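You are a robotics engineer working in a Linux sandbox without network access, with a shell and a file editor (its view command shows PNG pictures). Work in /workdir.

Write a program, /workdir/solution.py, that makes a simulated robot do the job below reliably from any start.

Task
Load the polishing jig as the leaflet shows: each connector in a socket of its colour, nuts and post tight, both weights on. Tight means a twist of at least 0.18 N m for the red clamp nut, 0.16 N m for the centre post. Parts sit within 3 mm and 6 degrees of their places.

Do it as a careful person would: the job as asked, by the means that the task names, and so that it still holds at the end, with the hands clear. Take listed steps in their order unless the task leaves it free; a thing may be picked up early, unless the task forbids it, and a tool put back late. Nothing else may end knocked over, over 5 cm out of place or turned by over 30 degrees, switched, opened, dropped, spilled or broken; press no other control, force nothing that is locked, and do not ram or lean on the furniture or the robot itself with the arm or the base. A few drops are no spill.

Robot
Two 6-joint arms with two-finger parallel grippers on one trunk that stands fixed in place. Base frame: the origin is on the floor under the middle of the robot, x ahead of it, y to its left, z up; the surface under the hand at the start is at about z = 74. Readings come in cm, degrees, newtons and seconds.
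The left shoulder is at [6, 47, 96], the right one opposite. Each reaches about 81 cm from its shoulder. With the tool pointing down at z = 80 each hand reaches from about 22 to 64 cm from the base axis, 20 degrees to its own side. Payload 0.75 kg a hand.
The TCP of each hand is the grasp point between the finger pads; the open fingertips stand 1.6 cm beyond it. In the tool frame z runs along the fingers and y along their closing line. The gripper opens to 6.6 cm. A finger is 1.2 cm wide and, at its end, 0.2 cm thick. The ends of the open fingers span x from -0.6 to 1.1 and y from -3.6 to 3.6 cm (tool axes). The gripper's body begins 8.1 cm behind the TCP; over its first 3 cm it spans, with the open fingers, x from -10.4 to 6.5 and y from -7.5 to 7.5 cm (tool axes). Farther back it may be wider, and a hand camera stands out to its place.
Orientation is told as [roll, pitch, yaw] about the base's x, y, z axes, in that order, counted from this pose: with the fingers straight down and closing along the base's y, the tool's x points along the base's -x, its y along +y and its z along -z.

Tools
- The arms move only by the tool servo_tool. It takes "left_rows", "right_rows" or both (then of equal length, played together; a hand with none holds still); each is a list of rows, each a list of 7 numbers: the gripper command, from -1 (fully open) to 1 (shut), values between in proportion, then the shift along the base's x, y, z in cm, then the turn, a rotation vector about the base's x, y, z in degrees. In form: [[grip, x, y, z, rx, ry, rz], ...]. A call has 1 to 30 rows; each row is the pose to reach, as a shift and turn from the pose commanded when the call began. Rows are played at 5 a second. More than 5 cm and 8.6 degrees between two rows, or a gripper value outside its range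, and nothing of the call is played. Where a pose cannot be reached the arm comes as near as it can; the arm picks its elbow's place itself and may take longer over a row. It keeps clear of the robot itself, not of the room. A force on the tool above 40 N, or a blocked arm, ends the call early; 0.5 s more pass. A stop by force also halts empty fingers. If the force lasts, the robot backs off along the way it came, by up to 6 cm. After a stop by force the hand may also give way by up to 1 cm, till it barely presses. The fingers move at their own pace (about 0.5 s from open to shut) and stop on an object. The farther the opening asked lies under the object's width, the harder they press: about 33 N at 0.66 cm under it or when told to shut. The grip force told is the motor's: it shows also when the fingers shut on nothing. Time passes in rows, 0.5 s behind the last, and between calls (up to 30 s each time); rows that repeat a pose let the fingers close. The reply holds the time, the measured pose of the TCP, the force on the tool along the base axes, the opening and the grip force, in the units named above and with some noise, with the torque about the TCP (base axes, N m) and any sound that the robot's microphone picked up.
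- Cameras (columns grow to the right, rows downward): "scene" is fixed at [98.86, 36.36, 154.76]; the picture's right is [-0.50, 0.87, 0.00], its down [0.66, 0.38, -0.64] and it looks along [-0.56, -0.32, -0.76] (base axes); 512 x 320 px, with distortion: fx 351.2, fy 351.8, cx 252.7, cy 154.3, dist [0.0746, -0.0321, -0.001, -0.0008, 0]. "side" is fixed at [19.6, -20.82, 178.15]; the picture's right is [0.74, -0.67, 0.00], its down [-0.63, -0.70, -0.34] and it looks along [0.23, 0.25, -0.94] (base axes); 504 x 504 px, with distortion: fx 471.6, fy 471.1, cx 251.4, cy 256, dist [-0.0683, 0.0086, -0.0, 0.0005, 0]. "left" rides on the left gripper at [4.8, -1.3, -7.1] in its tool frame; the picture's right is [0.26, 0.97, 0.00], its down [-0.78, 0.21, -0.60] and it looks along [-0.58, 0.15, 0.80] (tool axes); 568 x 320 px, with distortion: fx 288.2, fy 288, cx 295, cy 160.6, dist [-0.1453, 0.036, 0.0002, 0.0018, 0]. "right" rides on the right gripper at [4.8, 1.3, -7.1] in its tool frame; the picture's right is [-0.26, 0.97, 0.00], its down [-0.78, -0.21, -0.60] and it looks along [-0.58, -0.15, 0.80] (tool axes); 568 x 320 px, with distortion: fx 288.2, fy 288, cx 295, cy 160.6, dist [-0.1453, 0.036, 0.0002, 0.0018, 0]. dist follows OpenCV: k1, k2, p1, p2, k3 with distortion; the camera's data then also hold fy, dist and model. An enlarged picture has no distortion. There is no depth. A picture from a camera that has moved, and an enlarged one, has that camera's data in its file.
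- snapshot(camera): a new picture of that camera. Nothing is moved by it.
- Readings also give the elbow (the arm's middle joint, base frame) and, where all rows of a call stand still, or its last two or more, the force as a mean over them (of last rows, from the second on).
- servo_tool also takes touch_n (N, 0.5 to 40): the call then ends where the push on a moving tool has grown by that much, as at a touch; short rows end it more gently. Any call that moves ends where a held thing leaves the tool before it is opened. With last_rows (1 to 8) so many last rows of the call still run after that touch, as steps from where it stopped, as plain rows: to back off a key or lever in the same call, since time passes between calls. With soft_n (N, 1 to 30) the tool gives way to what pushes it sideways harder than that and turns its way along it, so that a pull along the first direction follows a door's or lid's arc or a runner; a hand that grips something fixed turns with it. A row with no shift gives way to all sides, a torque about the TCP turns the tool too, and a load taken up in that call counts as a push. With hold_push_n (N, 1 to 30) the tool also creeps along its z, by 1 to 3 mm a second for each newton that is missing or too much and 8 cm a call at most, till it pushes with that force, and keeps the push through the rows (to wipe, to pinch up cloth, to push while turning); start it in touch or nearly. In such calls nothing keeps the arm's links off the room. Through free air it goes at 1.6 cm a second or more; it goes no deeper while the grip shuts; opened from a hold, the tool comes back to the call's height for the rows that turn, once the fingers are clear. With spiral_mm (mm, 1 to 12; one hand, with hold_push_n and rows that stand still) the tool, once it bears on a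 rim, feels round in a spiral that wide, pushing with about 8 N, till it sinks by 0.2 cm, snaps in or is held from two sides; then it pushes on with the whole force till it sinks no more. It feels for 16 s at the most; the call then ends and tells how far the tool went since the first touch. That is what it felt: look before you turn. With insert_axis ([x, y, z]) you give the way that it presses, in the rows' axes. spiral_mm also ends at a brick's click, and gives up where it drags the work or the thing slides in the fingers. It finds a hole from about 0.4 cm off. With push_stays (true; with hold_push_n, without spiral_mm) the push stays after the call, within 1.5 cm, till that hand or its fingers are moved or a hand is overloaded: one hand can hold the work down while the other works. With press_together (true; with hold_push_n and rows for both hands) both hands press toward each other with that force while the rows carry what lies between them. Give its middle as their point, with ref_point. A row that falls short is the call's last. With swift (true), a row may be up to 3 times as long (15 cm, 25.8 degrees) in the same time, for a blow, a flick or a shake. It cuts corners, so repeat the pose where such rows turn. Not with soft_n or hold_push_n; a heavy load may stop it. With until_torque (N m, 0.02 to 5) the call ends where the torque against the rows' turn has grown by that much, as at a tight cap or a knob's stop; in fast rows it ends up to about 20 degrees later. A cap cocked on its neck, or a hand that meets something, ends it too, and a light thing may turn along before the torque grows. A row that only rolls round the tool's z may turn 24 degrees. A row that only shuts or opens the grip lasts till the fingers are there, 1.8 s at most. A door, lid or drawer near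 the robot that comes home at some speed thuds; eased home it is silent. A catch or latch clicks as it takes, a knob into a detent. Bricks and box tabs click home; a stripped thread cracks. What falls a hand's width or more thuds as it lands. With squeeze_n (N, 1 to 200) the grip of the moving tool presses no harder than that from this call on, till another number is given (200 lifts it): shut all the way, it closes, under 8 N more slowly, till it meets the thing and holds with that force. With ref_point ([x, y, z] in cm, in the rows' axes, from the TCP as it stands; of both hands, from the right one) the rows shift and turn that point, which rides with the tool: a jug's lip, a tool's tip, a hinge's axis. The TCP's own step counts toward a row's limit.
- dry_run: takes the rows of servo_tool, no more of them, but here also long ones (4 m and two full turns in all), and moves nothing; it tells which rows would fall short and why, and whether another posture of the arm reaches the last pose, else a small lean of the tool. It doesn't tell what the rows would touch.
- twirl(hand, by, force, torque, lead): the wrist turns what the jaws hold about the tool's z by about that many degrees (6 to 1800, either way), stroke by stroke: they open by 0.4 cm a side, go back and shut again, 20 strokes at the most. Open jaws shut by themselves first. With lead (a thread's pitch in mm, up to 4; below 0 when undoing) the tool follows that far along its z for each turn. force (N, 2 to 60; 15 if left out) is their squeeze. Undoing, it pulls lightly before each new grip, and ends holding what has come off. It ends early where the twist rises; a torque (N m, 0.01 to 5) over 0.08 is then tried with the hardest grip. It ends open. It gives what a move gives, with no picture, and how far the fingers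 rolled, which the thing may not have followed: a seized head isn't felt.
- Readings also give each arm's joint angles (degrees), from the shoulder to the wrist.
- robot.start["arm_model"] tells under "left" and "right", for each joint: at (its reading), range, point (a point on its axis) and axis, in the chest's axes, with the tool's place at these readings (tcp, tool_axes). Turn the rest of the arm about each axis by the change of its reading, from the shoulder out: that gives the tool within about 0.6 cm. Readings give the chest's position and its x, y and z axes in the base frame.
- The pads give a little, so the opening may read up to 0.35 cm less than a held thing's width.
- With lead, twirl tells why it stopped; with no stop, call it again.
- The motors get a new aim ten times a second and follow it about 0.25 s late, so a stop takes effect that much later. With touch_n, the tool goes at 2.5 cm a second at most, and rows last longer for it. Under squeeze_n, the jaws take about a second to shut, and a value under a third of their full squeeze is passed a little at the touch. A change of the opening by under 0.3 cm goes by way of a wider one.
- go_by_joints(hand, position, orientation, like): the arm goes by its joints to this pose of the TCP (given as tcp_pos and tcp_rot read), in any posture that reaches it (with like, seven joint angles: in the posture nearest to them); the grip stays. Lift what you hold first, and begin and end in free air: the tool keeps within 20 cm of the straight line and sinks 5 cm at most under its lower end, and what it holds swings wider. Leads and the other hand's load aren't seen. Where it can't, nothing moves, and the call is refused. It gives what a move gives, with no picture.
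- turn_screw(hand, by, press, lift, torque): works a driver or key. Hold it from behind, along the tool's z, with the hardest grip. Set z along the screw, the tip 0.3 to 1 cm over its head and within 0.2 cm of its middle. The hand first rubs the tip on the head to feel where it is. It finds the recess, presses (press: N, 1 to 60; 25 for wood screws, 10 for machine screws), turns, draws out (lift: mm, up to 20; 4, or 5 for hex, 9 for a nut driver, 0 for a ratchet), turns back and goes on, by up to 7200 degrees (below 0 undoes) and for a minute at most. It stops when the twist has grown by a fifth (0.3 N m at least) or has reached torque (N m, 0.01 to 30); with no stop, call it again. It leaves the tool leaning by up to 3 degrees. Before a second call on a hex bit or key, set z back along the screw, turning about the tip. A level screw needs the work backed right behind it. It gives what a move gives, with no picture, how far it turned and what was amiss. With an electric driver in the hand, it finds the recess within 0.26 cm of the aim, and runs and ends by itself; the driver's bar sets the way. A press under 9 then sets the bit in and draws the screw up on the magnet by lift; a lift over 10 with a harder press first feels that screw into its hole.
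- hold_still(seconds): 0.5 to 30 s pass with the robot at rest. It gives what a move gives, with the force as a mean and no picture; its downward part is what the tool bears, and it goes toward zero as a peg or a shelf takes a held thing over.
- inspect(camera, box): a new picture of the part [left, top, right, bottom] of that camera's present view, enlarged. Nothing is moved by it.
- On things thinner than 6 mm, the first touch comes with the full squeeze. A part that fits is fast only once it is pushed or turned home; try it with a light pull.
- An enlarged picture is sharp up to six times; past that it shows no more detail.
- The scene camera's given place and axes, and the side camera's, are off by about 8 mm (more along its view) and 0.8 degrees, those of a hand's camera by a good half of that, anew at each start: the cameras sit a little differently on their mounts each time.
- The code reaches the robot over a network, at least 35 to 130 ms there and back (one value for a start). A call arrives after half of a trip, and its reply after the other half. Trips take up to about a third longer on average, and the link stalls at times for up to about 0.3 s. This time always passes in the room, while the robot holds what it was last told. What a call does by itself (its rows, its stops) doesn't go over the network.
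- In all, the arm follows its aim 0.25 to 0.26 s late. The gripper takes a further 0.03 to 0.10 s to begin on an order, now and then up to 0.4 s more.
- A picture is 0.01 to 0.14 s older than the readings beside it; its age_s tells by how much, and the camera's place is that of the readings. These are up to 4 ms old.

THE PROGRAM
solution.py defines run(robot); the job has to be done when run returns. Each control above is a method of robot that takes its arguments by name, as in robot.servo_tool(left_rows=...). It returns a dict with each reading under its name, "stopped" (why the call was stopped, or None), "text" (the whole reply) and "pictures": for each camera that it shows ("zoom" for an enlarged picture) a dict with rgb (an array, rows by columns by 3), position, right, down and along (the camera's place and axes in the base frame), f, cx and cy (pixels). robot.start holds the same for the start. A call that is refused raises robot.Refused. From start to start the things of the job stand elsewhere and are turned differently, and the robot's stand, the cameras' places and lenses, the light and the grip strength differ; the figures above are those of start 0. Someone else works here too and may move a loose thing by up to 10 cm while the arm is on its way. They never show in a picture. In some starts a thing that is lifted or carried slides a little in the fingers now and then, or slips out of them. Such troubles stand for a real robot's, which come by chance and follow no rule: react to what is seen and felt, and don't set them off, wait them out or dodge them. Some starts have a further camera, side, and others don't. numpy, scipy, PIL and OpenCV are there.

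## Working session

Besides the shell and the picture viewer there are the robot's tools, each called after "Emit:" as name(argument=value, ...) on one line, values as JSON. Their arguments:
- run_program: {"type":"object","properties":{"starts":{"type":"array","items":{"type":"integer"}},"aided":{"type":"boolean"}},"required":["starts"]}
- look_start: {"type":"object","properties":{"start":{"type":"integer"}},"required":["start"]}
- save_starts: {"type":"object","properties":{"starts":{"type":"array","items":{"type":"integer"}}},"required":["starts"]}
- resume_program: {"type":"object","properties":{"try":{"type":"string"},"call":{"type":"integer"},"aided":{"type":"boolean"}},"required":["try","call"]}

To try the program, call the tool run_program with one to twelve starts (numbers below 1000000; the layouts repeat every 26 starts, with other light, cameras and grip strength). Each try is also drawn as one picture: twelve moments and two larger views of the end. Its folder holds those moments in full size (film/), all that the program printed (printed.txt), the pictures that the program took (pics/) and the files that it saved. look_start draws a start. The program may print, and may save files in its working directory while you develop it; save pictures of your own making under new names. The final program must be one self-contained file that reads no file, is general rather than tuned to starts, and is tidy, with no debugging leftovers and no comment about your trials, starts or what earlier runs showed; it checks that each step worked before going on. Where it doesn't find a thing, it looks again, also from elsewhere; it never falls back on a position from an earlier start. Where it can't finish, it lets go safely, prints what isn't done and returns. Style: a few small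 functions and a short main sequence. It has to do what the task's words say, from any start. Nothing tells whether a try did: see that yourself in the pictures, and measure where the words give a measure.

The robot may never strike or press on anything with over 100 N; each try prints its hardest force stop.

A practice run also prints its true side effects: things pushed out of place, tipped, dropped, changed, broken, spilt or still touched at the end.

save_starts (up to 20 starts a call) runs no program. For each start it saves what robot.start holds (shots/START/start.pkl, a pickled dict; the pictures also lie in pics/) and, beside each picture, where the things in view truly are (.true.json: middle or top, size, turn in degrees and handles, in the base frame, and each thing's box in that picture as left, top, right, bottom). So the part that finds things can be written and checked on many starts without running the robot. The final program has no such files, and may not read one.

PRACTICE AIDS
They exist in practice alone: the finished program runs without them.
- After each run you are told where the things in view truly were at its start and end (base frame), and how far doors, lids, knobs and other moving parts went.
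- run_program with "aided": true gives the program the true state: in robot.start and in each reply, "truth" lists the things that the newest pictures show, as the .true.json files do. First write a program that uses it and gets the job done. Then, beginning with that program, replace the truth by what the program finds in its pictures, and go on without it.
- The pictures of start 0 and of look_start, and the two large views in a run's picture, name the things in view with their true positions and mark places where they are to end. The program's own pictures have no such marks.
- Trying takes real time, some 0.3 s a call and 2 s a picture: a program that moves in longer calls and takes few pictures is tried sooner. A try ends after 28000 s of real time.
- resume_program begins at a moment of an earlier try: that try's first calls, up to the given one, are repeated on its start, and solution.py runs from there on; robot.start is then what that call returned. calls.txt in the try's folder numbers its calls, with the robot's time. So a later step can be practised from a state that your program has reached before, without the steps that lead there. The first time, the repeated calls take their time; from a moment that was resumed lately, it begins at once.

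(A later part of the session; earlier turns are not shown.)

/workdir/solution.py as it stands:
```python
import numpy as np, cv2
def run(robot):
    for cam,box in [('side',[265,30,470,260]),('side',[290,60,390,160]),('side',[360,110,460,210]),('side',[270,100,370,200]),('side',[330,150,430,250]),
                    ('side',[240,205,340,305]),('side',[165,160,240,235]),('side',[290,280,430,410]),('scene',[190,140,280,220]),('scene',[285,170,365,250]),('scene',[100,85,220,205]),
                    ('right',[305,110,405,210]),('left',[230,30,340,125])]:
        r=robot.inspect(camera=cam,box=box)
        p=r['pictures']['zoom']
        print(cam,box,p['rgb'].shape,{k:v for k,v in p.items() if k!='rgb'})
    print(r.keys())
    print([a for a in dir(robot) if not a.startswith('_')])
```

View /workdir/tmp/a.png

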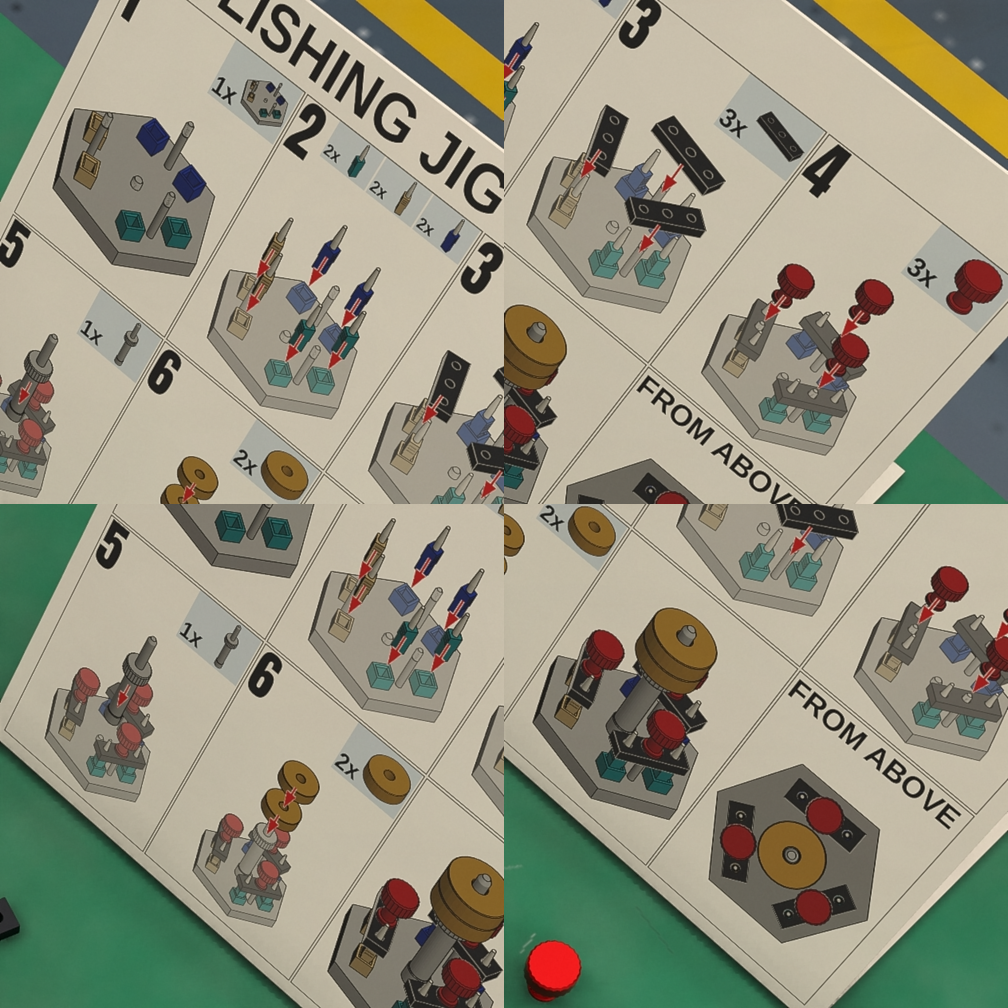

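View /workdir/tmp/b.png

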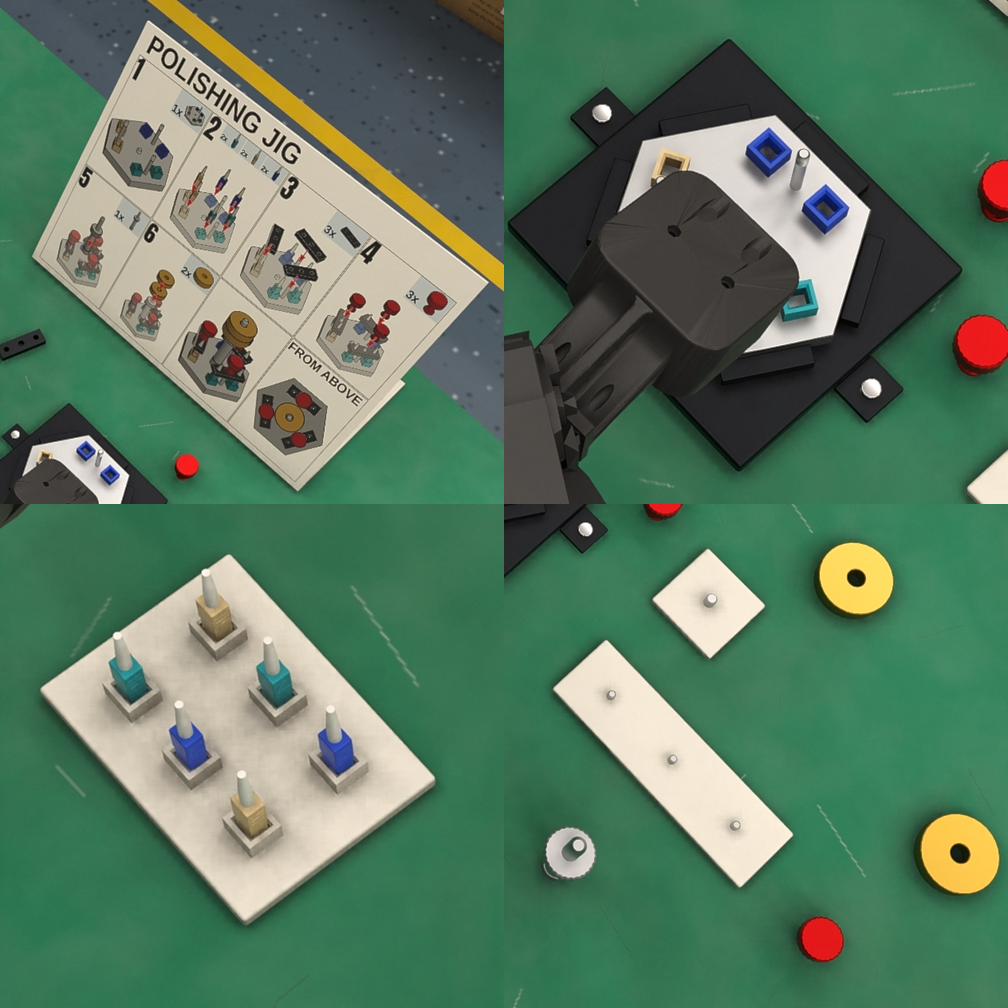

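View /workdir/tmp/c.png

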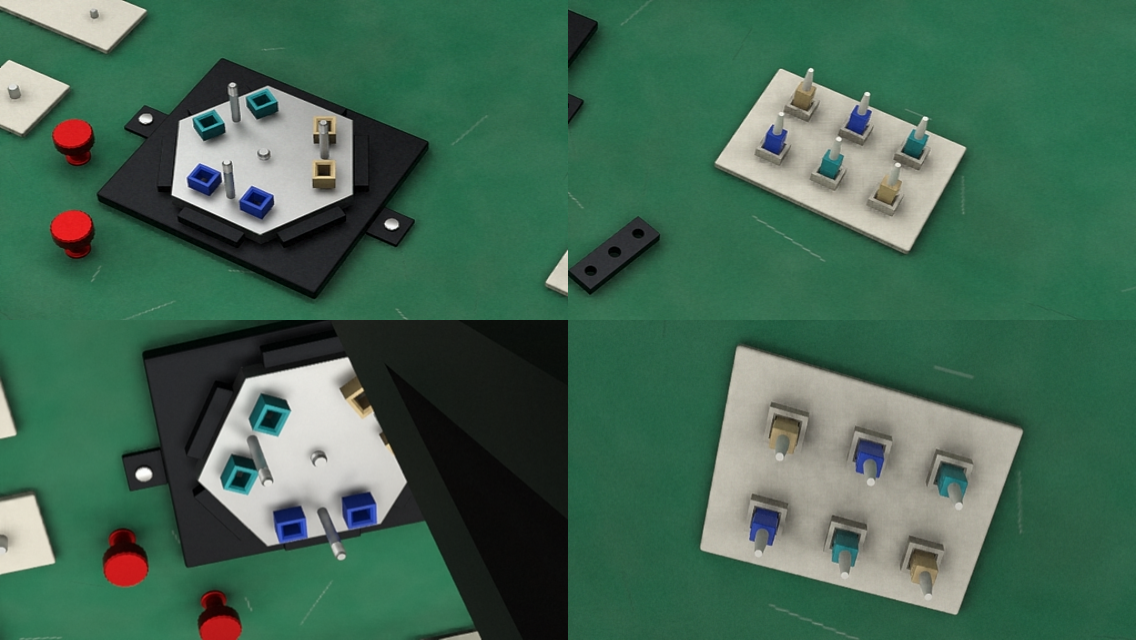

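View /workdir/tmp/sheet0.png

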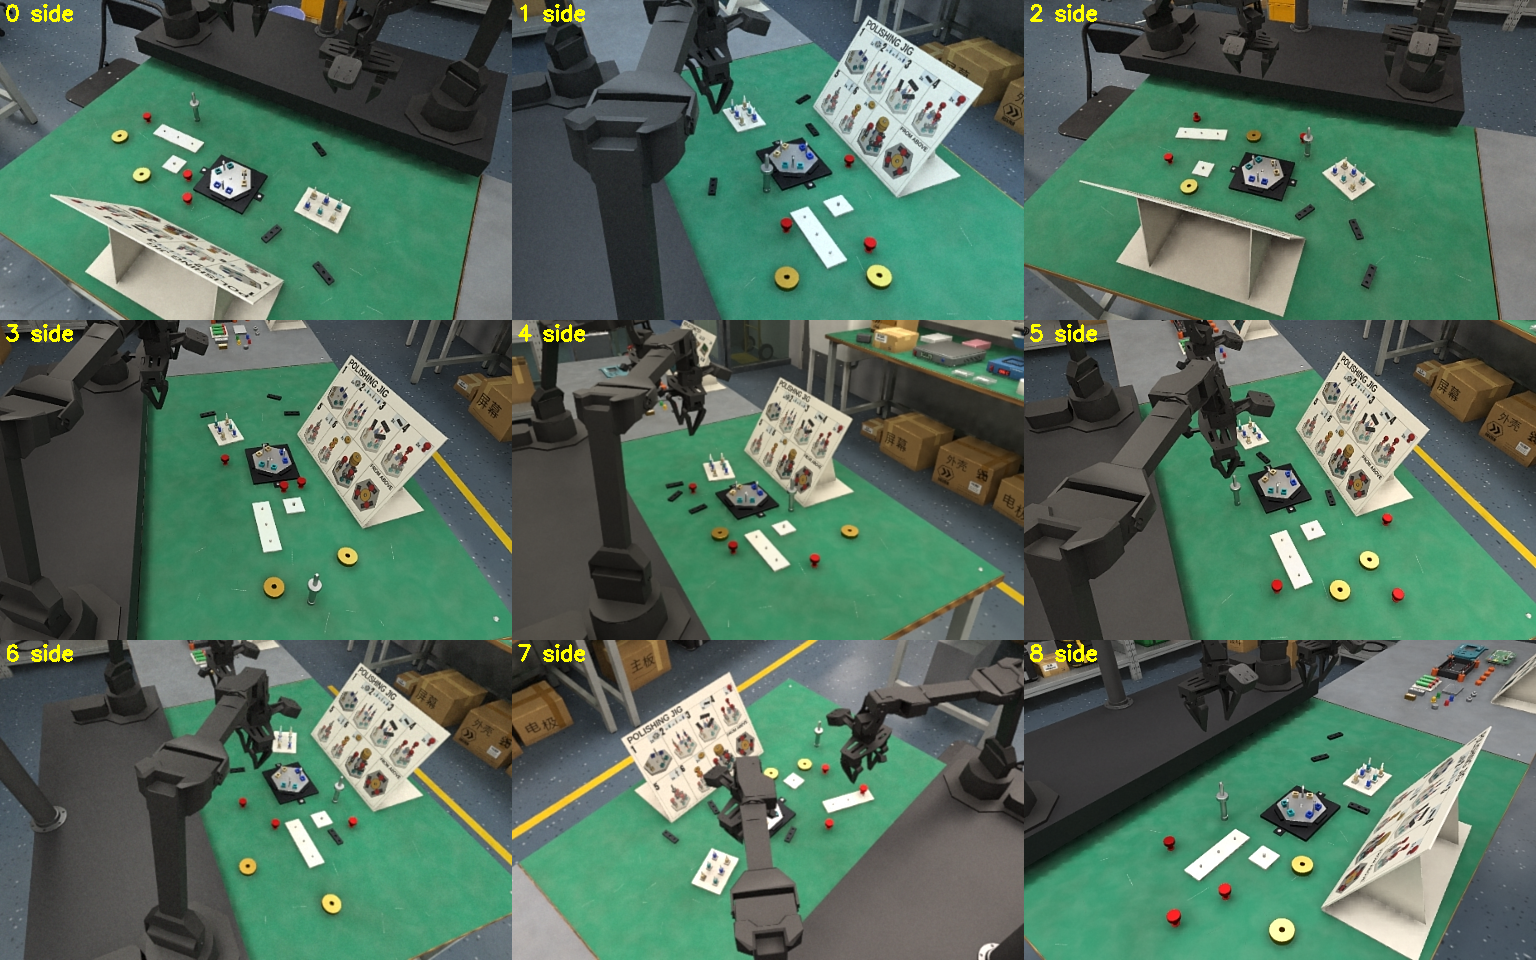

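```bash
cd /workdir; cat > ranges.py <<'E'
import json,glob,numpy as np
def truth(s):
    T={}
    for f in glob.glob(f'shots/{s}/pics/*.true.json'):
        for t in json.load(open(f))['things']:
            T[(t['name'],tuple(t['centre']))]=t
    return list(T.values())
if __name__=='__main__':
  for s in range(26):
    T=truth(s)
    o=f'{s:2d} n={len(T)} '
    for n,k in [('connector rack','rack'),('clamp bar','bar'),('red clamp nut','nut'),('centre post','post'),('ring weight','w')]:
        o+=k+' '+' '.join(f"({t['centre'][0]:.0f},{t['centre'][1]:.0f}"+(f",{t['yaw']:.0f}" if k in('rack',) else '')+(f" z{t['foot_top_z'][0]}" if k=='post' else '')+")" for t in T if t['name']==n)+' '
    print(o, set(t['name'] for t in T)-{'connector rack','clamp bar','red clamp nut','centre post','ring weight','blue stub connector','teal stub connector','beige stub connector'}, set(t['tilt'] for t in T))
  print(set((t['name'],tuple(t['size']),tuple(t['foot_top_z'])) for s in range(26) for t in truth(s)))
E
python3 ranges.py
```

```text
 0 n=16 rack (46,28,-92) bar (27,19) (62,34) (59,19) nut (62,-5) (43,-35) (56,-9) post (35,-21 z74.0) w (62,-21) (53,-37)  set() {0}
 1 n=16 rack (47,27,-90) bar (29,2) (68,28) (63,12) nut (64,-5) (53,-29) (39,-17) post (40,-4 z74.0) w (33,-29) (50,-36)  set() {0}
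 2 n=16 rack  bar (60,22) (72,40) (61,36) nut (34,-23) (34,15) (54,-22) post (39,18 z74.0) w (36,-1) (61,-12)  {'jig plate'} {0, 180}
 3 n=16 rack (44,20,-77) bar (65,39) (69,27) (39,32) nut (42,5) (57,-10) (62,-9) post (55,-44 z74.0) w (67,-35) (48,-40)  set() {0}
 4 n=16 rack  bar (34,11) (32,5) (36,-5) nut (38,5) (52,-43) (36,-28) post (60,-20 z74.0) w (36,-20) (68,-37)  {'jig plate'} {0}
 5 n=16 rack (51,29,-84) bar (51,16) (42,16) (63,-8) nut (38,-28) (63,-40) (73,-21) post (37,1 z74.0) w (62,-30) (52,-34)  set() {0}
 6 n=16 rack  bar (48,27) (36,9) (54,-28) nut (32,-7) (39,-18) (61,-26) post (61,-16 z74.0) w (26,-28) (42,-46)  {'nut board'} {0}
 7 n=16 rack (48,25,-70) bar (66,27) (65,10) (40,1) nut (48,-26) (34,-27) (33,-9) post (58,-34 z74.0) w (61,-13) (55,-24)  set() {0}
 8 n=16 rack  bar (41,26) (38,41) (62,12) nut (54,-29) (34,-27) (51,-39) post (37,-12 z74.0) w (62,-13) (68,-28)  {'nut board'} {0}
 9 n=16 rack (40,15,-114) bar (55,26) (35,-9) (64,19) nut (60,-24) (59,6) (58,-50) post (64,-9 z74.0) w (58,-37) (65,-46)  set() {0}
10 n=16 rack  bar (57,16) (63,23) (61,-17) nut (29,-10) (43,-29) (50,-26) post (31,-28 z74.0) w (62,-5) (56,-29)  {'jig plate'} {0}
11 n=16 rack  bar (67,21) (32,12) (61,-21) nut (62,4) (62,-30) (61,-1) post (58,9 z74.0) w (53,-38) (70,-50)  {'nut board'} {0}
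12 n=16 rack  bar (56,50) (51,41) (71,34) nut (69,14) (42,11) (35,-26) post (69,-28 z74.0) w (58,-19) (36,1)  {'nut board'} {0}
13 n=16 rack (56,20,-78) bar (52,38) (42,-11) (35,18) nut (68,-29) (62,-28) (69,-38) post (44,-37 z74.0) w (36,-24) (67,-14)  set() {0}
14 n=16 rack  bar (60,33) (63,6) (63,-11) nut (45,-9) (57,-10) (38,-21) post (62,-17 z74.0) w (32,-27) (32,4)  {'nut board'} {0}
15 n=16 rack  bar (44,2) (43,-8) (67,-8) nut (62,5) (36,-17) (75,-50) post (60,-36 z74.0) w (67,-20) (50,-48)  {'jig plate'} {0}
16 n=16 rack  bar (48,24) (60,2) (62,-21) nut (53,-38) (61,-6) (43,-22) post (63,-13 z74.0) w (62,-30) (32,-23)  {'nut board'} {0}
17 n=16 rack  bar (62,18) (42,17) (50,35) nut (56,-42) (66,-16) (55,-21) post (41,0 z74.0) w (39,-13) (40,-26)  {'nut board'} {0, 156}
18 n=16 rack  bar (33,6) (56,27) (63,-12) nut (51,-40) (32,-22) (31,-16) post (37,-2 z74.0) w (73,-35) (57,-36)  {'nut board'} {0}
19 n=16 rack (44,25,-84) bar (62,20) (40,14) (36,2) nut (63,-4) (28,-25) (58,-31) post (44,-43 z74.0) w (61,12) (51,-29)  set() {0}
20 n=16 rack  bar (39,15) (53,44) (36,5) nut (28,-25) (51,-31) (54,-24) post (60,-9 z74.0) w (54,-40) (63,-20)  {'jig plate'} {0}
21 n=16 rack (38,8,-81) bar (58,5) (50,17) (41,19) nut (65,-51) (52,-40) (54,-47) post (56,-20 z74.0) w (34,-8) (63,-42)  set() {0}
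22 n=16 rack  bar (69,28) (41,26) (59,33) nut (61,-18) (53,-35) (43,-40) post (62,-5 z74.0) w (36,-31) (64,-25)  {'nut board'} {0}
23 n=16 rack (52,24,-93) bar (39,5) (61,36) (36,11) nut (37,-8) (35,-27) (55,-13) post (38,-16 z74.0) w (59,-24) (71,-21)  set() {0, 162}
24 n=16 rack  bar (36,17) (46,12) (64,9) nut (42,-42) (37,-16) (65,-20) post (35,-10 z74.0) w (58,-35) (66,-36)  {'nut board'} {0, 180}
25 n=16 rack  bar (62,31) (37,-1) (31,28) nut (63,2) (41,-21) (60,-14) post (61,-25 z74.0) w (62,-6) (69,-31)  {'jig plate'} {0}
{('blue stub connector', (1.0, 0.8, 4.6), (74.6, 79.2)), ('red clamp nut', (2.6, 2.6, 2.9), (74.6, 77.5)), ('red clamp nut', (2.6, 2.6, 2.9), (73.8, 77.9)), ('red clamp nut', (2.6, 2.6, 2.9), (74.0, 76.9)), ('centre post', (3.0, 3.0, 11.6), (74.0, 85.6)), ('red clamp nut', (2.6, 2.6, 2.9), (73.9, 77.6)), ('teal stub connector', (1.0, 0.8, 4.6), (74.6, 79.2)), ('clamp bar', (5.6, 1.8, 0.8), (74.0, 74.8)), ('connector rack', (12.4, 9.0, 1.4), (74.0, 75.4)), ('jig plate', (12.9, 11.2, 5.1), (75.0, 80.1)), ('nut board', (16.4, 4.8, 1.3), (74.0, 75.3)), ('beige stub connector', (1.0, 0.8, 4.6), (74.6, 79.2)), ('ring weight', (4.8, 4.8, 1.4), (74.0, 75.4))}
```

View /workdir/tmp/sheet9.png

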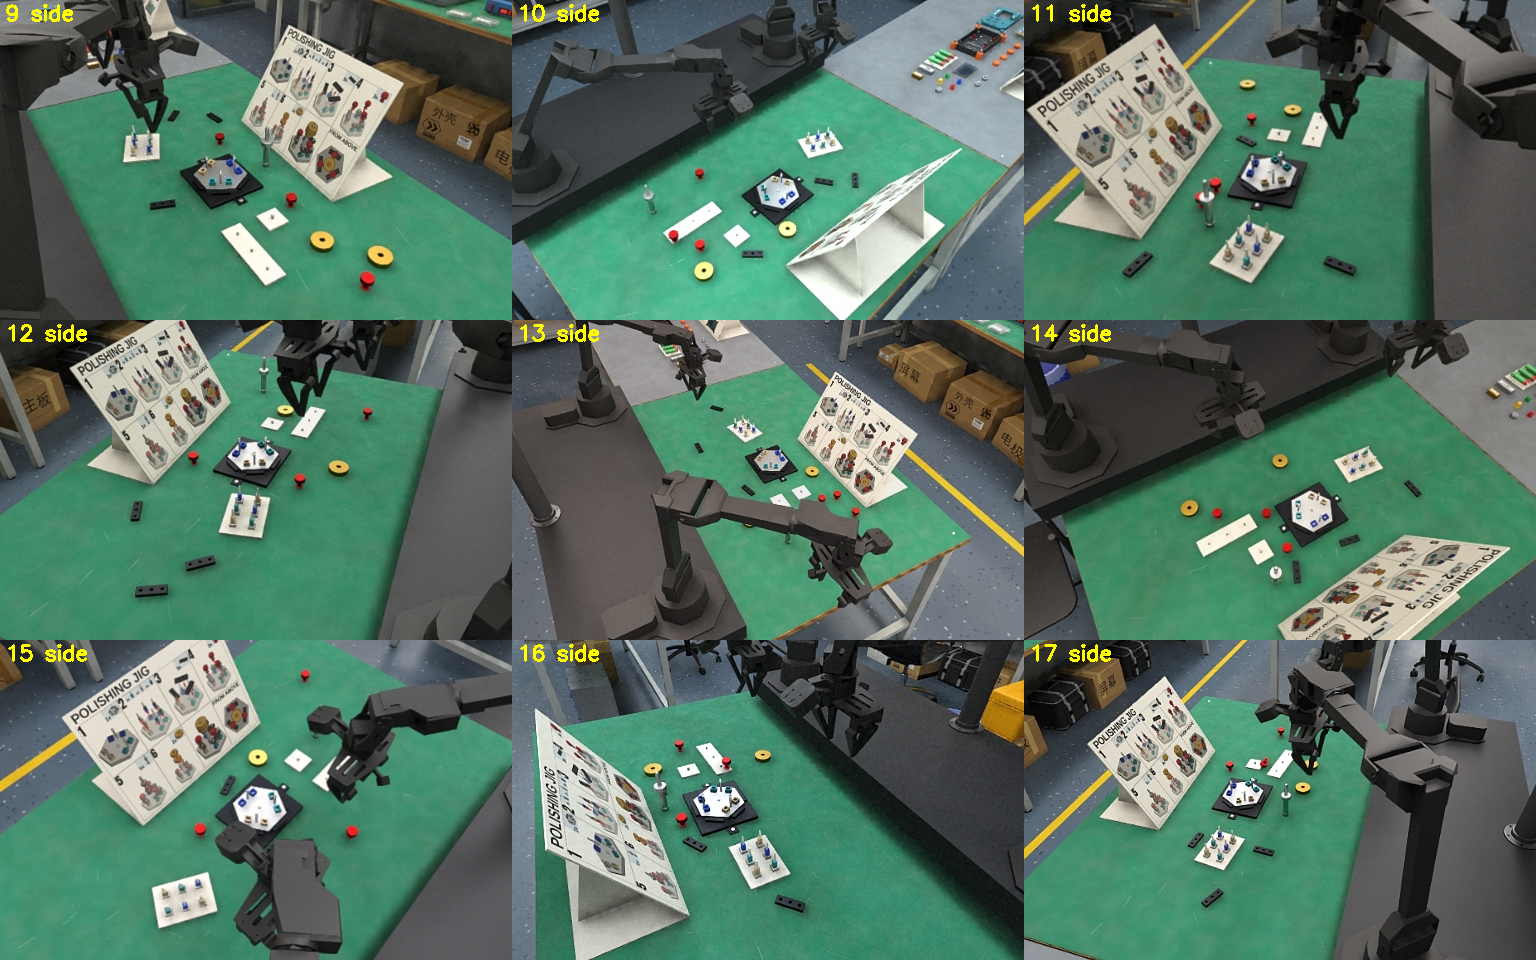

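View /workdir/tmp/sheet18.png

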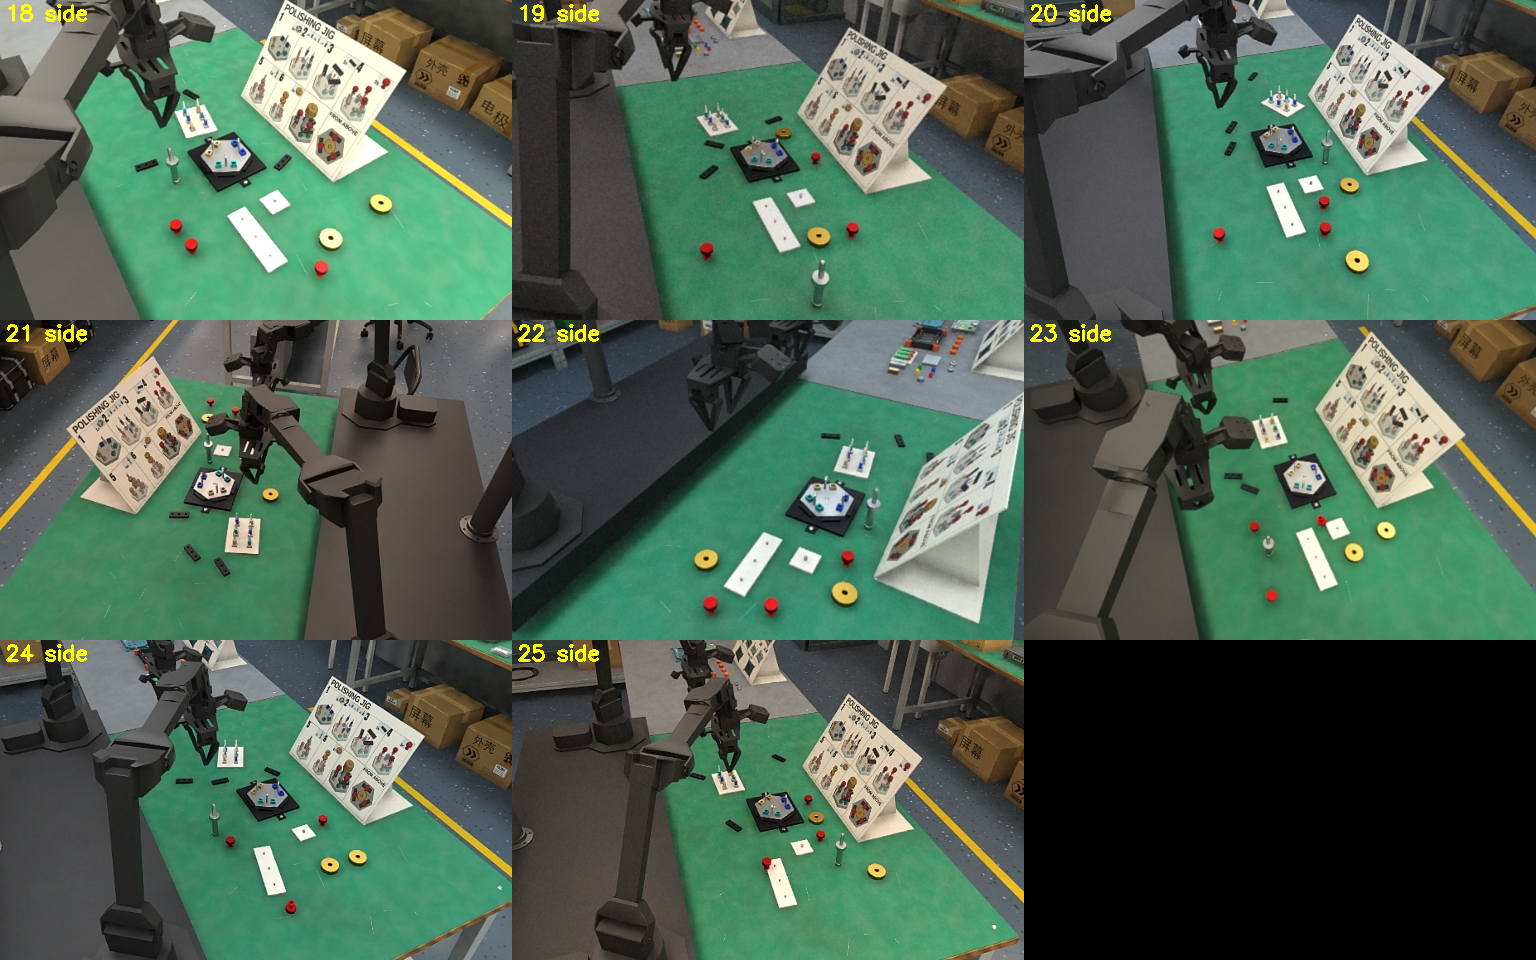

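```bash
cd /workdir; python3 -c "
from ranges import *
for s in range(26):
    T=truth(s)
    for t in T:
        if t['tilt']!=0 or (t['name']=='red clamp nut' and t['foot_top_z'][0]!=74) or t['name'] in ('jig plate','nut board'): print(s,{k:v for k,v in t.items() if k!='box'})
print()
for s in range(26):
    T=truth(s)
    c=[t for t in T if 'stub' in t['name']]
    print(s,np.mean([t['centre'] for t in c],0).round(1),[t['yaw'] for t in c])
"

```

```text
2 {'name': 'red clamp nut', 'centre': [33.5, -22.8, 75.4], 'size': [2.6, 2.6, 2.9], 'yaw': 165.0, 'tilt': 180, 'foot_top_z': [74.0, 76.9]}
2 {'name': 'jig plate', 'centre': [51.0, 7.0, 77.5], 'size': [12.9, 11.2, 5.1], 'yaw': -90.0, 'tilt': 0, 'foot_top_z': [75.0, 80.1]}
4 {'name': 'jig plate', 'centre': [51.0, -8.0, 77.5], 'size': [12.9, 11.2, 5.1], 'yaw': -90.0, 'tilt': 0, 'foot_top_z': [75.0, 80.1]}
6 {'name': 'nut board', 'centre': [44.5, -26.5, 74.6], 'size': [16.4, 4.8, 1.3], 'yaw': -90.0, 'tilt': 0, 'foot_top_z': [74.0, 75.3]}
7 {'name': 'red clamp nut', 'centre': [33.5, -27.3, 76.0], 'size': [2.6, 2.6, 2.9], 'yaw': 180.0, 'tilt': 0, 'foot_top_z': [74.6, 77.5]}
8 {'name': 'nut board', 'centre': [44.5, -21.5, 74.6], 'size': [16.4, 4.8, 1.3], 'yaw': -90.0, 'tilt': 0, 'foot_top_z': [74.0, 75.3]}
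10 {'name': 'red clamp nut', 'centre': [43.1, -29.0, 76.0], 'size': [2.6, 2.6, 2.9], 'yaw': 35.0, 'tilt': 0, 'foot_top_z': [74.6, 77.5]}
10 {'name': 'jig plate', 'centre': [51.0, 2.0, 77.5], 'size': [12.9, 11.2, 5.1], 'yaw': -90.0, 'tilt': 0, 'foot_top_z': [75.0, 80.1]}
11 {'name': 'nut board', 'centre': [44.5, -31.5, 74.6], 'size': [16.4, 4.8, 1.3], 'yaw': -90.0, 'tilt': 0, 'foot_top_z': [74.0, 75.3]}
12 {'name': 'nut board', 'centre': [49.5, -16.5, 74.6], 'size': [16.4, 4.8, 1.3], 'yaw': -90.0, 'tilt': 0, 'foot_top_z': [74.0, 75.3]}
14 {'name': 'nut board', 'centre': [44.5, -21.5, 74.6], 'size': [16.4, 4.8, 1.3], 'yaw': -90.0, 'tilt': 0, 'foot_top_z': [74.0, 75.3]}
15 {'name': 'jig plate', 'centre': [56.0, -8.0, 77.5], 'size': [12.9, 11.2, 5.1], 'yaw': -90.0, 'tilt': 0, 'foot_top_z': [75.0, 80.1]}
16 {'name': 'red clamp nut', 'centre': [43.4, -22.3, 76.0], 'size': [2.6, 2.6, 2.9], 'yaw': -89.0, 'tilt': 0, 'foot_top_z': [74.6, 77.5]}
16 {'name': 'nut board', 'centre': [45.0, -28.9, 74.6], 'size': [16.4, 4.8, 1.3], 'yaw': -87.0, 'tilt': 0, 'foot_top_z': [74.0, 75.3]}
17 {'name': 'red clamp nut', 'centre': [55.1, -21.3, 75.8], 'size': [2.6, 2.6, 2.9], 'yaw': -148.0, 'tilt': 156, 'foot_top_z': [73.8, 77.9]}
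17 {'name': 'nut board', 'centre': [49.6, -24.4, 74.6], 'size': [16.4, 4.8, 1.3], 'yaw': -96.0, 'tilt': 0, 'foot_top_z': [74.0, 75.3]}
18 {'name': 'nut board', 'centre': [44.5, -26.5, 74.6], 'size': [16.4, 4.8, 1.3], 'yaw': -90.0, 'tilt': 0, 'foot_top_z': [74.0, 75.3]}
20 {'name': 'jig plate', 'centre': [51.0, 2.0, 77.5], 'size': [12.9, 11.2, 5.1], 'yaw': -90.0, 'tilt': 0, 'foot_top_z': [75.0, 80.1]}
22 {'name': 'nut board', 'centre': [44.5, -26.5, 74.6], 'size': [16.4, 4.8, 1.3], 'yaw': -90.0, 'tilt': 0, 'foot_top_z': [74.0, 75.3]}
23 {'name': 'red clamp nut', 'centre': [55.0, -12.6, 75.7], 'size': [2.6, 2.6, 2.9], 'yaw': 169.0, 'tilt': 162, 'foot_top_z': [73.9, 77.6]}
24 {'name': 'red clamp nut', 'centre': [42.1, -42.0, 75.4], 'size': [2.6, 2.6, 2.9], 'yaw': -90.0, 'tilt': 180, 'foot_top_z': [74.0, 76.9]}
24 {'name': 'nut board', 'centre': [43.1, -28.8, 74.6], 'size': [16.4, 4.8, 1.3], 'yaw': -103.0, 'tilt': 0, 'foot_top_z': [74.0, 75.3]}
25 {'name': 'red clamp nut', 'centre': [41.2, -20.8, 76.0], 'size': [2.6, 2.6, 2.9], 'yaw': 13.0, 'tilt': 0, 'foot_top_z': [74.6, 77.5]}
25 {'name': 'jig plate', 'centre': [51.0, 2.0, 77.5], 'size': [12.9, 11.2, 5.1], 'yaw': -90.0, 'tilt': 0, 'foot_top_z': [75.0, 80.1]}

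0 [46.1 27.6 76.9] [-92.0, -92.0, -92.0, -92.0, -92.0, -92.0]
1 [47.3 26.6 76.9] [-90.0, -90.0, -90.0, -90.0, -90.0, -90.0]
2 [45.3 31.2 76.9] [-127.0, -127.0, -127.0, -127.0, -127.0, -127.0]
3 [43.8 20.4 76.9] [-77.0, -77.0, -77.0, -77.0, -77.0, -77.0]
4 [51.  12.9 76.9] [-103.0, -103.0, -103.0, -103.0, -103.0, -103.0]
5 [50.8 28.6 76.9] [-84.0, -84.0, -84.0, -84.0, -84.0, -84.0]
6 [58.5 17.3 76.9] [-117.0, -117.0, -117.0, -117.0, -117.0, -117.0]
7 [47.8 25.2 76.9] [-70.0, -70.0, -70.0, -70.0, -70.0, -70.0]
8 [58.  25.2 76.9] [-91.0, -91.0, -91.0, -91.0, -91.0, -91.0]
9 [40.3 15.3 76.9] [-114.0, -114.0, -114.0, -114.0, -114.0, -114.0]
10 [45.  27.6 76.9] [-113.0, -113.0, -113.0, -113.0, -113.0, -113.0]
11 [49.  13.2 76.9] [-104.0, -104.0, -104.0, -104.0, -104.0, -104.0]
12 [49.2 25.1 76.9] [-75.0, -75.0, -75.0, -75.0, -75.0, -75.0]
13 [55.9 19.5 76.9] [-78.0, -78.0, -78.0, -78.0, -78.0, -78.0]
14 [44.7 24.3 76.9] [-96.0, -96.0, -96.0, -96.0, -96.0, -96.0]
15 [53.9 18.8 76.9] [-122.0, -122.0, -122.0, -122.0, -122.0, -122.0]
16 [49.5 12.1 76.9] [-90.0, -90.0, -90.0, -90.0, -90.0, -90.0]
17 [54.1 19.7 76.9] [-96.0, -96.0, -96.0, -96.0, -96.0, -96.0]
18 [51.6 15.2 76.9] [-101.0, -101.0, -101.0, -101.0, -101.0, -101.0]
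19 [44.3 24.7 76.9] [-84.0, -84.0, -84.0, -84.0, -84.0, -84.0]
20 [58.3 22.  76.9] [-62.0, -62.0, -62.0, -62.0, -62.0, -62.0]
21 [38.   8.  76.9] [-81.0, -81.0, -81.0, -81.0, -81.0, -81.0]
22 [51.4 17.  76.9] [-82.0, -82.0, -82.0, -82.0, -82.0, -82.0]
23 [52.5 23.8 76.9] [-93.0, -93.0, -93.0, -93.0, -93.0, -93.0]
24 [54.9 23.2 76.9] [-116.0, -116.0, -116.0, -116.0, -116.0, -116.0]
25 [40.5 21.7 76.9] [-89.0, -89.0, -89.0, -89.0, -89.0, -89.0]
```

```bash
cd /workdir; mkdir -p dev; cat > dev/base0.py <<'E'
import numpy as np, cv2, pickle, time
from scipy.spatial.transform import Rotation as Rot
np.set_printoptions(precision=2, suppress=True, linewidth=200)
R0=np.diag([-1.,1,-1])
def rv(v): return Rot.from_rotvec(np.radians(v)).as_matrix()
def vr(R): return np.degrees(Rot.from_matrix(R).as_rotvec())
def rpy(a): return Rot.from_euler('xyz',a,degrees=True).as_matrix()@R0
def lean(heading,th,roll=0):
    return rv([0,0,heading])@rv([0,-th,0])@R0@rv([0,0,roll])
LOG=[]
class Arm:
    def __init__(s,robot,h):
        s.r=robot; s.h=h; s.read(robot.start); s.cp=s.p.copy(); s.cR=s.R.copy(); s.g=-1
    def read(s,o):
        s.o=o; h=s.h
        s.p=np.array(o[h+'_tcp_pos']); s.R=rpy(o[h+'_tcp_rot']); s.q=np.array(o[h+'_joint angles']); s.f=np.array(o[h+'_ft_force'])
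    def play(s,poses,**k):
        for i in range(0,len(poses),30):
            ps=poses[i:i+30]
            rows=[[float(s.g),*map(float,p-s.cp),*map(float,vr(R@s.cR.T))] for p,R in ps]
            o=s.r.servo_tool(**{s.h+'_rows':rows},**k); s.read(o); s.cp,s.cR=ps[-1]
            LOG.append(dict(h=s.h,cp=s.cp,cR=s.cR,o={k:v for k,v in o.items() if k!='pictures'}))
            if o['stopped']: print('STOP',o['stopped']); break
        return o
    def go(s,p=None,R=None,g=None,step=3,astep=7,hold=0,**k):
        p=s.cp if p is None else np.array(p,float); R=s.cR if R is None else R
        if g is not None: s.g=g
        w=vr(R@s.cR.T); n=int(max(1,np.ceil(np.linalg.norm(p-s.cp)/step),np.ceil(np.linalg.norm(w)/astep)))
        return s.play([(s.cp+(p-s.cp)*i/n,rv(w*i/n)@s.cR) for i in range(1,n+1)]+[(p,R)]*hold,**k)
    def show(s,tag=''):
        print(tag,s.h,'t',s.o['time_s'],'p',s.p,'err',s.p-s.cp,'rot',vr(s.R@s.cR.T),'q',s.q,'f',s.f,'op',s.o[s.h+'_opening'])
PICS=[]
def pic(robot,cam,box=None,tag=''):
    o=robot.snapshot(camera=cam) if box is None else robot.inspect(camera=cam,box=[int(b) for b in box])
    p=dict(o['pictures'][cam if box is None else 'zoom']); p['tag']=tag; p['cam']=cam; p['truth']=o.get('truth'); p['log']=len(LOG); PICS.append(p); return p
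def project(c,P):
    d=np.asarray(P,float)-c['position']; z=d@c['along']
    return np.stack([c['cx']+c['f']*(d@c['right'])/z,c['cy']+c['f']*(d@c['down'])/z],-1)
def zoom(robot,cam,P,half,tag=''):
    c=robot.start['pictures'][cam]; u=project(c,P); r=half*c['f']/np.linalg.norm(np.array(P)-c['position'])
    return pic(robot,cam,[u[0]-r,u[1]-r,u[0]+r,u[1]+r],tag)
def dump(): pickle.dump(dict(log=LOG,pics=PICS),open('log.pkl','wb'))
E
cat > dev/e1.py <<'E'
def run(robot):
    L=Arm(robot,'left'); Rr=Arm(robot,'right')
    t=time.time()
    o=L.go(L.cp+[0,0,-1]); print(o['text'],list(o['pictures']),[k for k in o],time.time()-t)
    Rr.go([28,-25,105]); Rr.show()
    L.go([44,27,88]); L.show()
    L.go(hold=5); L.show('hold')
    for ax in range(3):
        for d in [0.1]*8+[-0.1]*12:
            v=np.zeros(3); v[ax]=d
            L.go(L.cp+v); L.show(f'ax{ax} {d}')
    print(time.time()-t)
    pic(robot,'left',tag='rack')
    print(time.time()-t)
    pic(robot,'left',[150,20,430,180],tag='rack')
    print(time.time()-t)
    L.go(g=0,hold=3); L.show(); pic(robot,'left',tag='half')
    L.go(g=1,hold=3); L.show(); pic(robot,'left',tag='shut')
    L.go([44,20,100],g=-1)
    L.go([44,9,88],lean(-45,15)); L.show(); pic(robot,'left',tag='jig')
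    L.go([51,2,85],lean(-45,30)); L.show(); pic(robot,'left',tag='jig')
    L.go([56,-3,85],lean(-45,30)); L.show(); print(L.o['text']); pic(robot,'left',tag='jig')
    print(robot.dry_run(left_rows=[[-1,-5,5,0,0,0,0],[-1,0,0,0,0,0,0],[-1,3,-3,0,0,0,0]])['text'])
    dump()
E
cat dev/base0.py dev/e1.py > solution.py
```

```text
(no output)
```

Emit:
run_program(starts=[0], aided=true)

```text
start 0: the program ran to its end; ended at 66 s after 78 calls; force stops 0; side effects: none; picture: runs/005_start0/film.png
truly, at the start (base frame, cm): blue stub connector middle [44.1, 27.7, 76.9], turned -92.0 degrees; blue stub connector middle [48.0, 24.0, 76.9], turned -92.0 degrees; clamp bar middle [26.8, 18.7, 74.4], turned -125.0 degrees; beige stub connector middle [44.0, 24.1, 76.9], turned -92.0 degrees; beige stub connector middle [48.2, 31.2, 76.9], turned -92.0 degrees; clamp bar middle [62.1, 34.4, 74.4], turned -115.0 degrees; teal stub connector middle [44.2, 31.3, 76.9], turned -92.0 degrees; teal stub connector middle [48.1, 27.6, 76.9], turned -92.0 degrees; clamp bar middle [59.2, 19.3, 74.4], turned 163.0 degrees; ring weight middle [61.5, -21.2, 74.7], turned -85.0 degrees; ring weight middle [53.3, -37.1, 74.7], turned 66.0 degrees; red clamp nut middle [61.9, -4.7, 75.4], turned 28.0 degrees; red clamp nut middle [43.1, -34.7, 75.4], turned -76.0 degrees; red clamp nut middle [55.7, -9.3, 75.4], turned -154.0 degrees; centre post middle [34.7, -21.3, 79.8], turned -75.0 degrees; connector rack middle [46.1, 27.7, 74.7], turned -92.0 degrees
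truly, at the end (base frame, cm): blue stub connector middle [44.1, 27.7, 76.9], turned -92.0 degrees; blue stub connector middle [48.0, 24.0, 76.9], turned -92.0 degrees; clamp bar middle [26.8, 18.7, 74.4], turned -125.0 degrees; beige stub connector middle [44.0, 24.1, 76.9], turned -92.0 degrees; beige stub connector middle [48.2, 31.2, 76.9], turned -92.0 degrees; clamp bar middle [62.1, 34.4, 74.4], turned -115.0 degrees; teal stub connector middle [44.2, 31.3, 76.9], turned -92.0 degrees; teal stub connector middle [48.1, 27.6, 76.9], turned -92.0 degrees; clamp bar middle [59.2, 19.3, 74.4], turned 163.0 degrees; ring weight middle [61.5, -21.2, 74.7], turned -85.0 degrees; ring weight middle [53.3, -37.1, 74.7], turned 66.0 degrees; red clamp nut middle [61.9, -4.7, 75.4], turned 28.0 degrees; red clamp nut middle [43.1, -34.7, 75.4], turned -76.0 degrees; red clamp nut middle [55.7, -9.3, 75.4], turned -154.0 degrees; centre post middle [34.7, -21.3, 79.8], turned -75.0 degrees; jig plate middle [51.0, 2.0, 77.5], turned -90.0 degrees
 0.  96.7  0.2 63.1 28.2] f [1.9 0.2 0.9] op 6.6
ax2 -0.1 left t 51.8 p [43.43 26.68 87.97] err [-0.17  0.08 -0.03] rot [-0.1  0.1 -0.1] q [28.4 20.9  0.  96.8  0.2 63.1 28.2] f [ 1.9 -1.   1. ] op 6.6
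ax2 -0.1 left t 52.6 p [43.42 26.69 87.95] err [-0.18  0.09  0.05] rot [-0.1  0.1 -0.1] q [28.4 20.9  0.  96.8  0.2 63.1 28.2] f [ 1.7 -1.3  0.5] op 6.6
ax2 -0.1 left t 53.5 p [43.46 26.66 87.93] err [-0.14  0.06  0.13] rot [-0.1  0.  -0.1] q [28.4 20.9  0.  96.8  0.2 62.9 28.2] f [ 2.5 -0.6  0.9] op 6.6
ax2 -0.1 left t 54.3 p [43.46 26.65 87.93] err [-0.14  0.05  0.23] rot [-0.2 -0.1 -0.1] q [28.4 20.9  0.  96.9  0.2 62.7 28.2] f [ 2.1 -1.   1.5] op 6.6
ax2 -0.1 left t 55.1 p [43.42 26.69 87.78] err [-0.18  0.09  0.18] rot [-0.2 -0.1 -0.1] q [28.4 20.9  0.  97.1  0.2 62.5 28.2] f [ 2.2 -1.   0.6] op 6.6
42.96789574623108
43.967188119888306
44.64937496185303
 left t 56.9 p [43.44 26.66 87.72] err [-0.16  0.06  0.12] rot [-0.3 -0.3 -0.1] q [28.4 20.9  0.  97.3  0.2 62.1 28.2] f [ 2.3 -0.7  0.8] op 3.3
 left t 58.7 p [43.42 26.69 87.71] err [-0.18  0.09  0.11] rot [-0.2 -0.2 -0.1] q [28.5 21.   0.  97.3  0.1 62.2 28.2] f [-1.7  0.8  0.3] op 0.0
 left t 62.4 p [44.09  9.24 88.37] err [0.09 0.24 0.37] rot [-0.56 -0.01  0.2 ] q [44.6 30.8  0.  80.9  0.5 53.  -0.5] f [ 1.4 -1.3  2.1] op 6.6
 left t 63.9 p [50.62  2.53 84.63] err [-0.38  0.53 -0.37] rot [ 0.4   1.02 -0.15] q [44.7 44.9  0.  66.5  1.  39.7 -1. ] f [-4.5  4.8  0.5] op 6.6
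 left t 65.3 p [55.74 -2.49 85.21] err [-0.26  0.51  0.21] rot [-0.66 -0.05 -0.55] q [44.6 68.   0.  20.6  0.9 61.  -1. ] f [-6.7  6.6 -1.8] op 6.6
time_s: 65.3
left_tcp_pos: [55.74, -2.49, 85.21]
left_tcp_rot: [-0.5, -30.5, -45.3]
left_ft_force: [-6.7, 6.6, -1.8]
left_torque: [-0.11, -0.07, -0.02]
left_opening: 6.6
left_finger_force: 0.0
left_joint angles: [44.6, 68.0, 0.0, 20.6, 0.9, 61.0, -1.0]
left_elbow: [27.41, 25.9, 101.69]
right_tcp_pos: [27.84, -25.09, 105.36]
right_tcp_rot: [-0.6, 0.5, -0.1]
right_ft_force: [1.0, 1.0, 0.7]
right_torque: [-0.01, -0.01, -0.01]
right_opening: 6.6
right_finger_force: 0.1
right_joint angles: [45.1, -8.9, 0.0, 101.2, 0.0, 88.5, 45.1]
right_elbow: [6.91, -46.1, 126.61]
left joints allow a turn about the tool's z of: [0.0, 0.0]
chest position: [-0.0, 0.02, 96.0]
chest axes: [[1.0, 0.0, -0.0001], [0.0, 1.0, 0.0], [0.0001, 0.0, 1.0]]
left hand would fall short: row 3 (row 3: joint 2 at its end (1 is at the shoulder); short by 4.3 cm and 0.0 degrees; no clear posture reaches the last pose from here)
```

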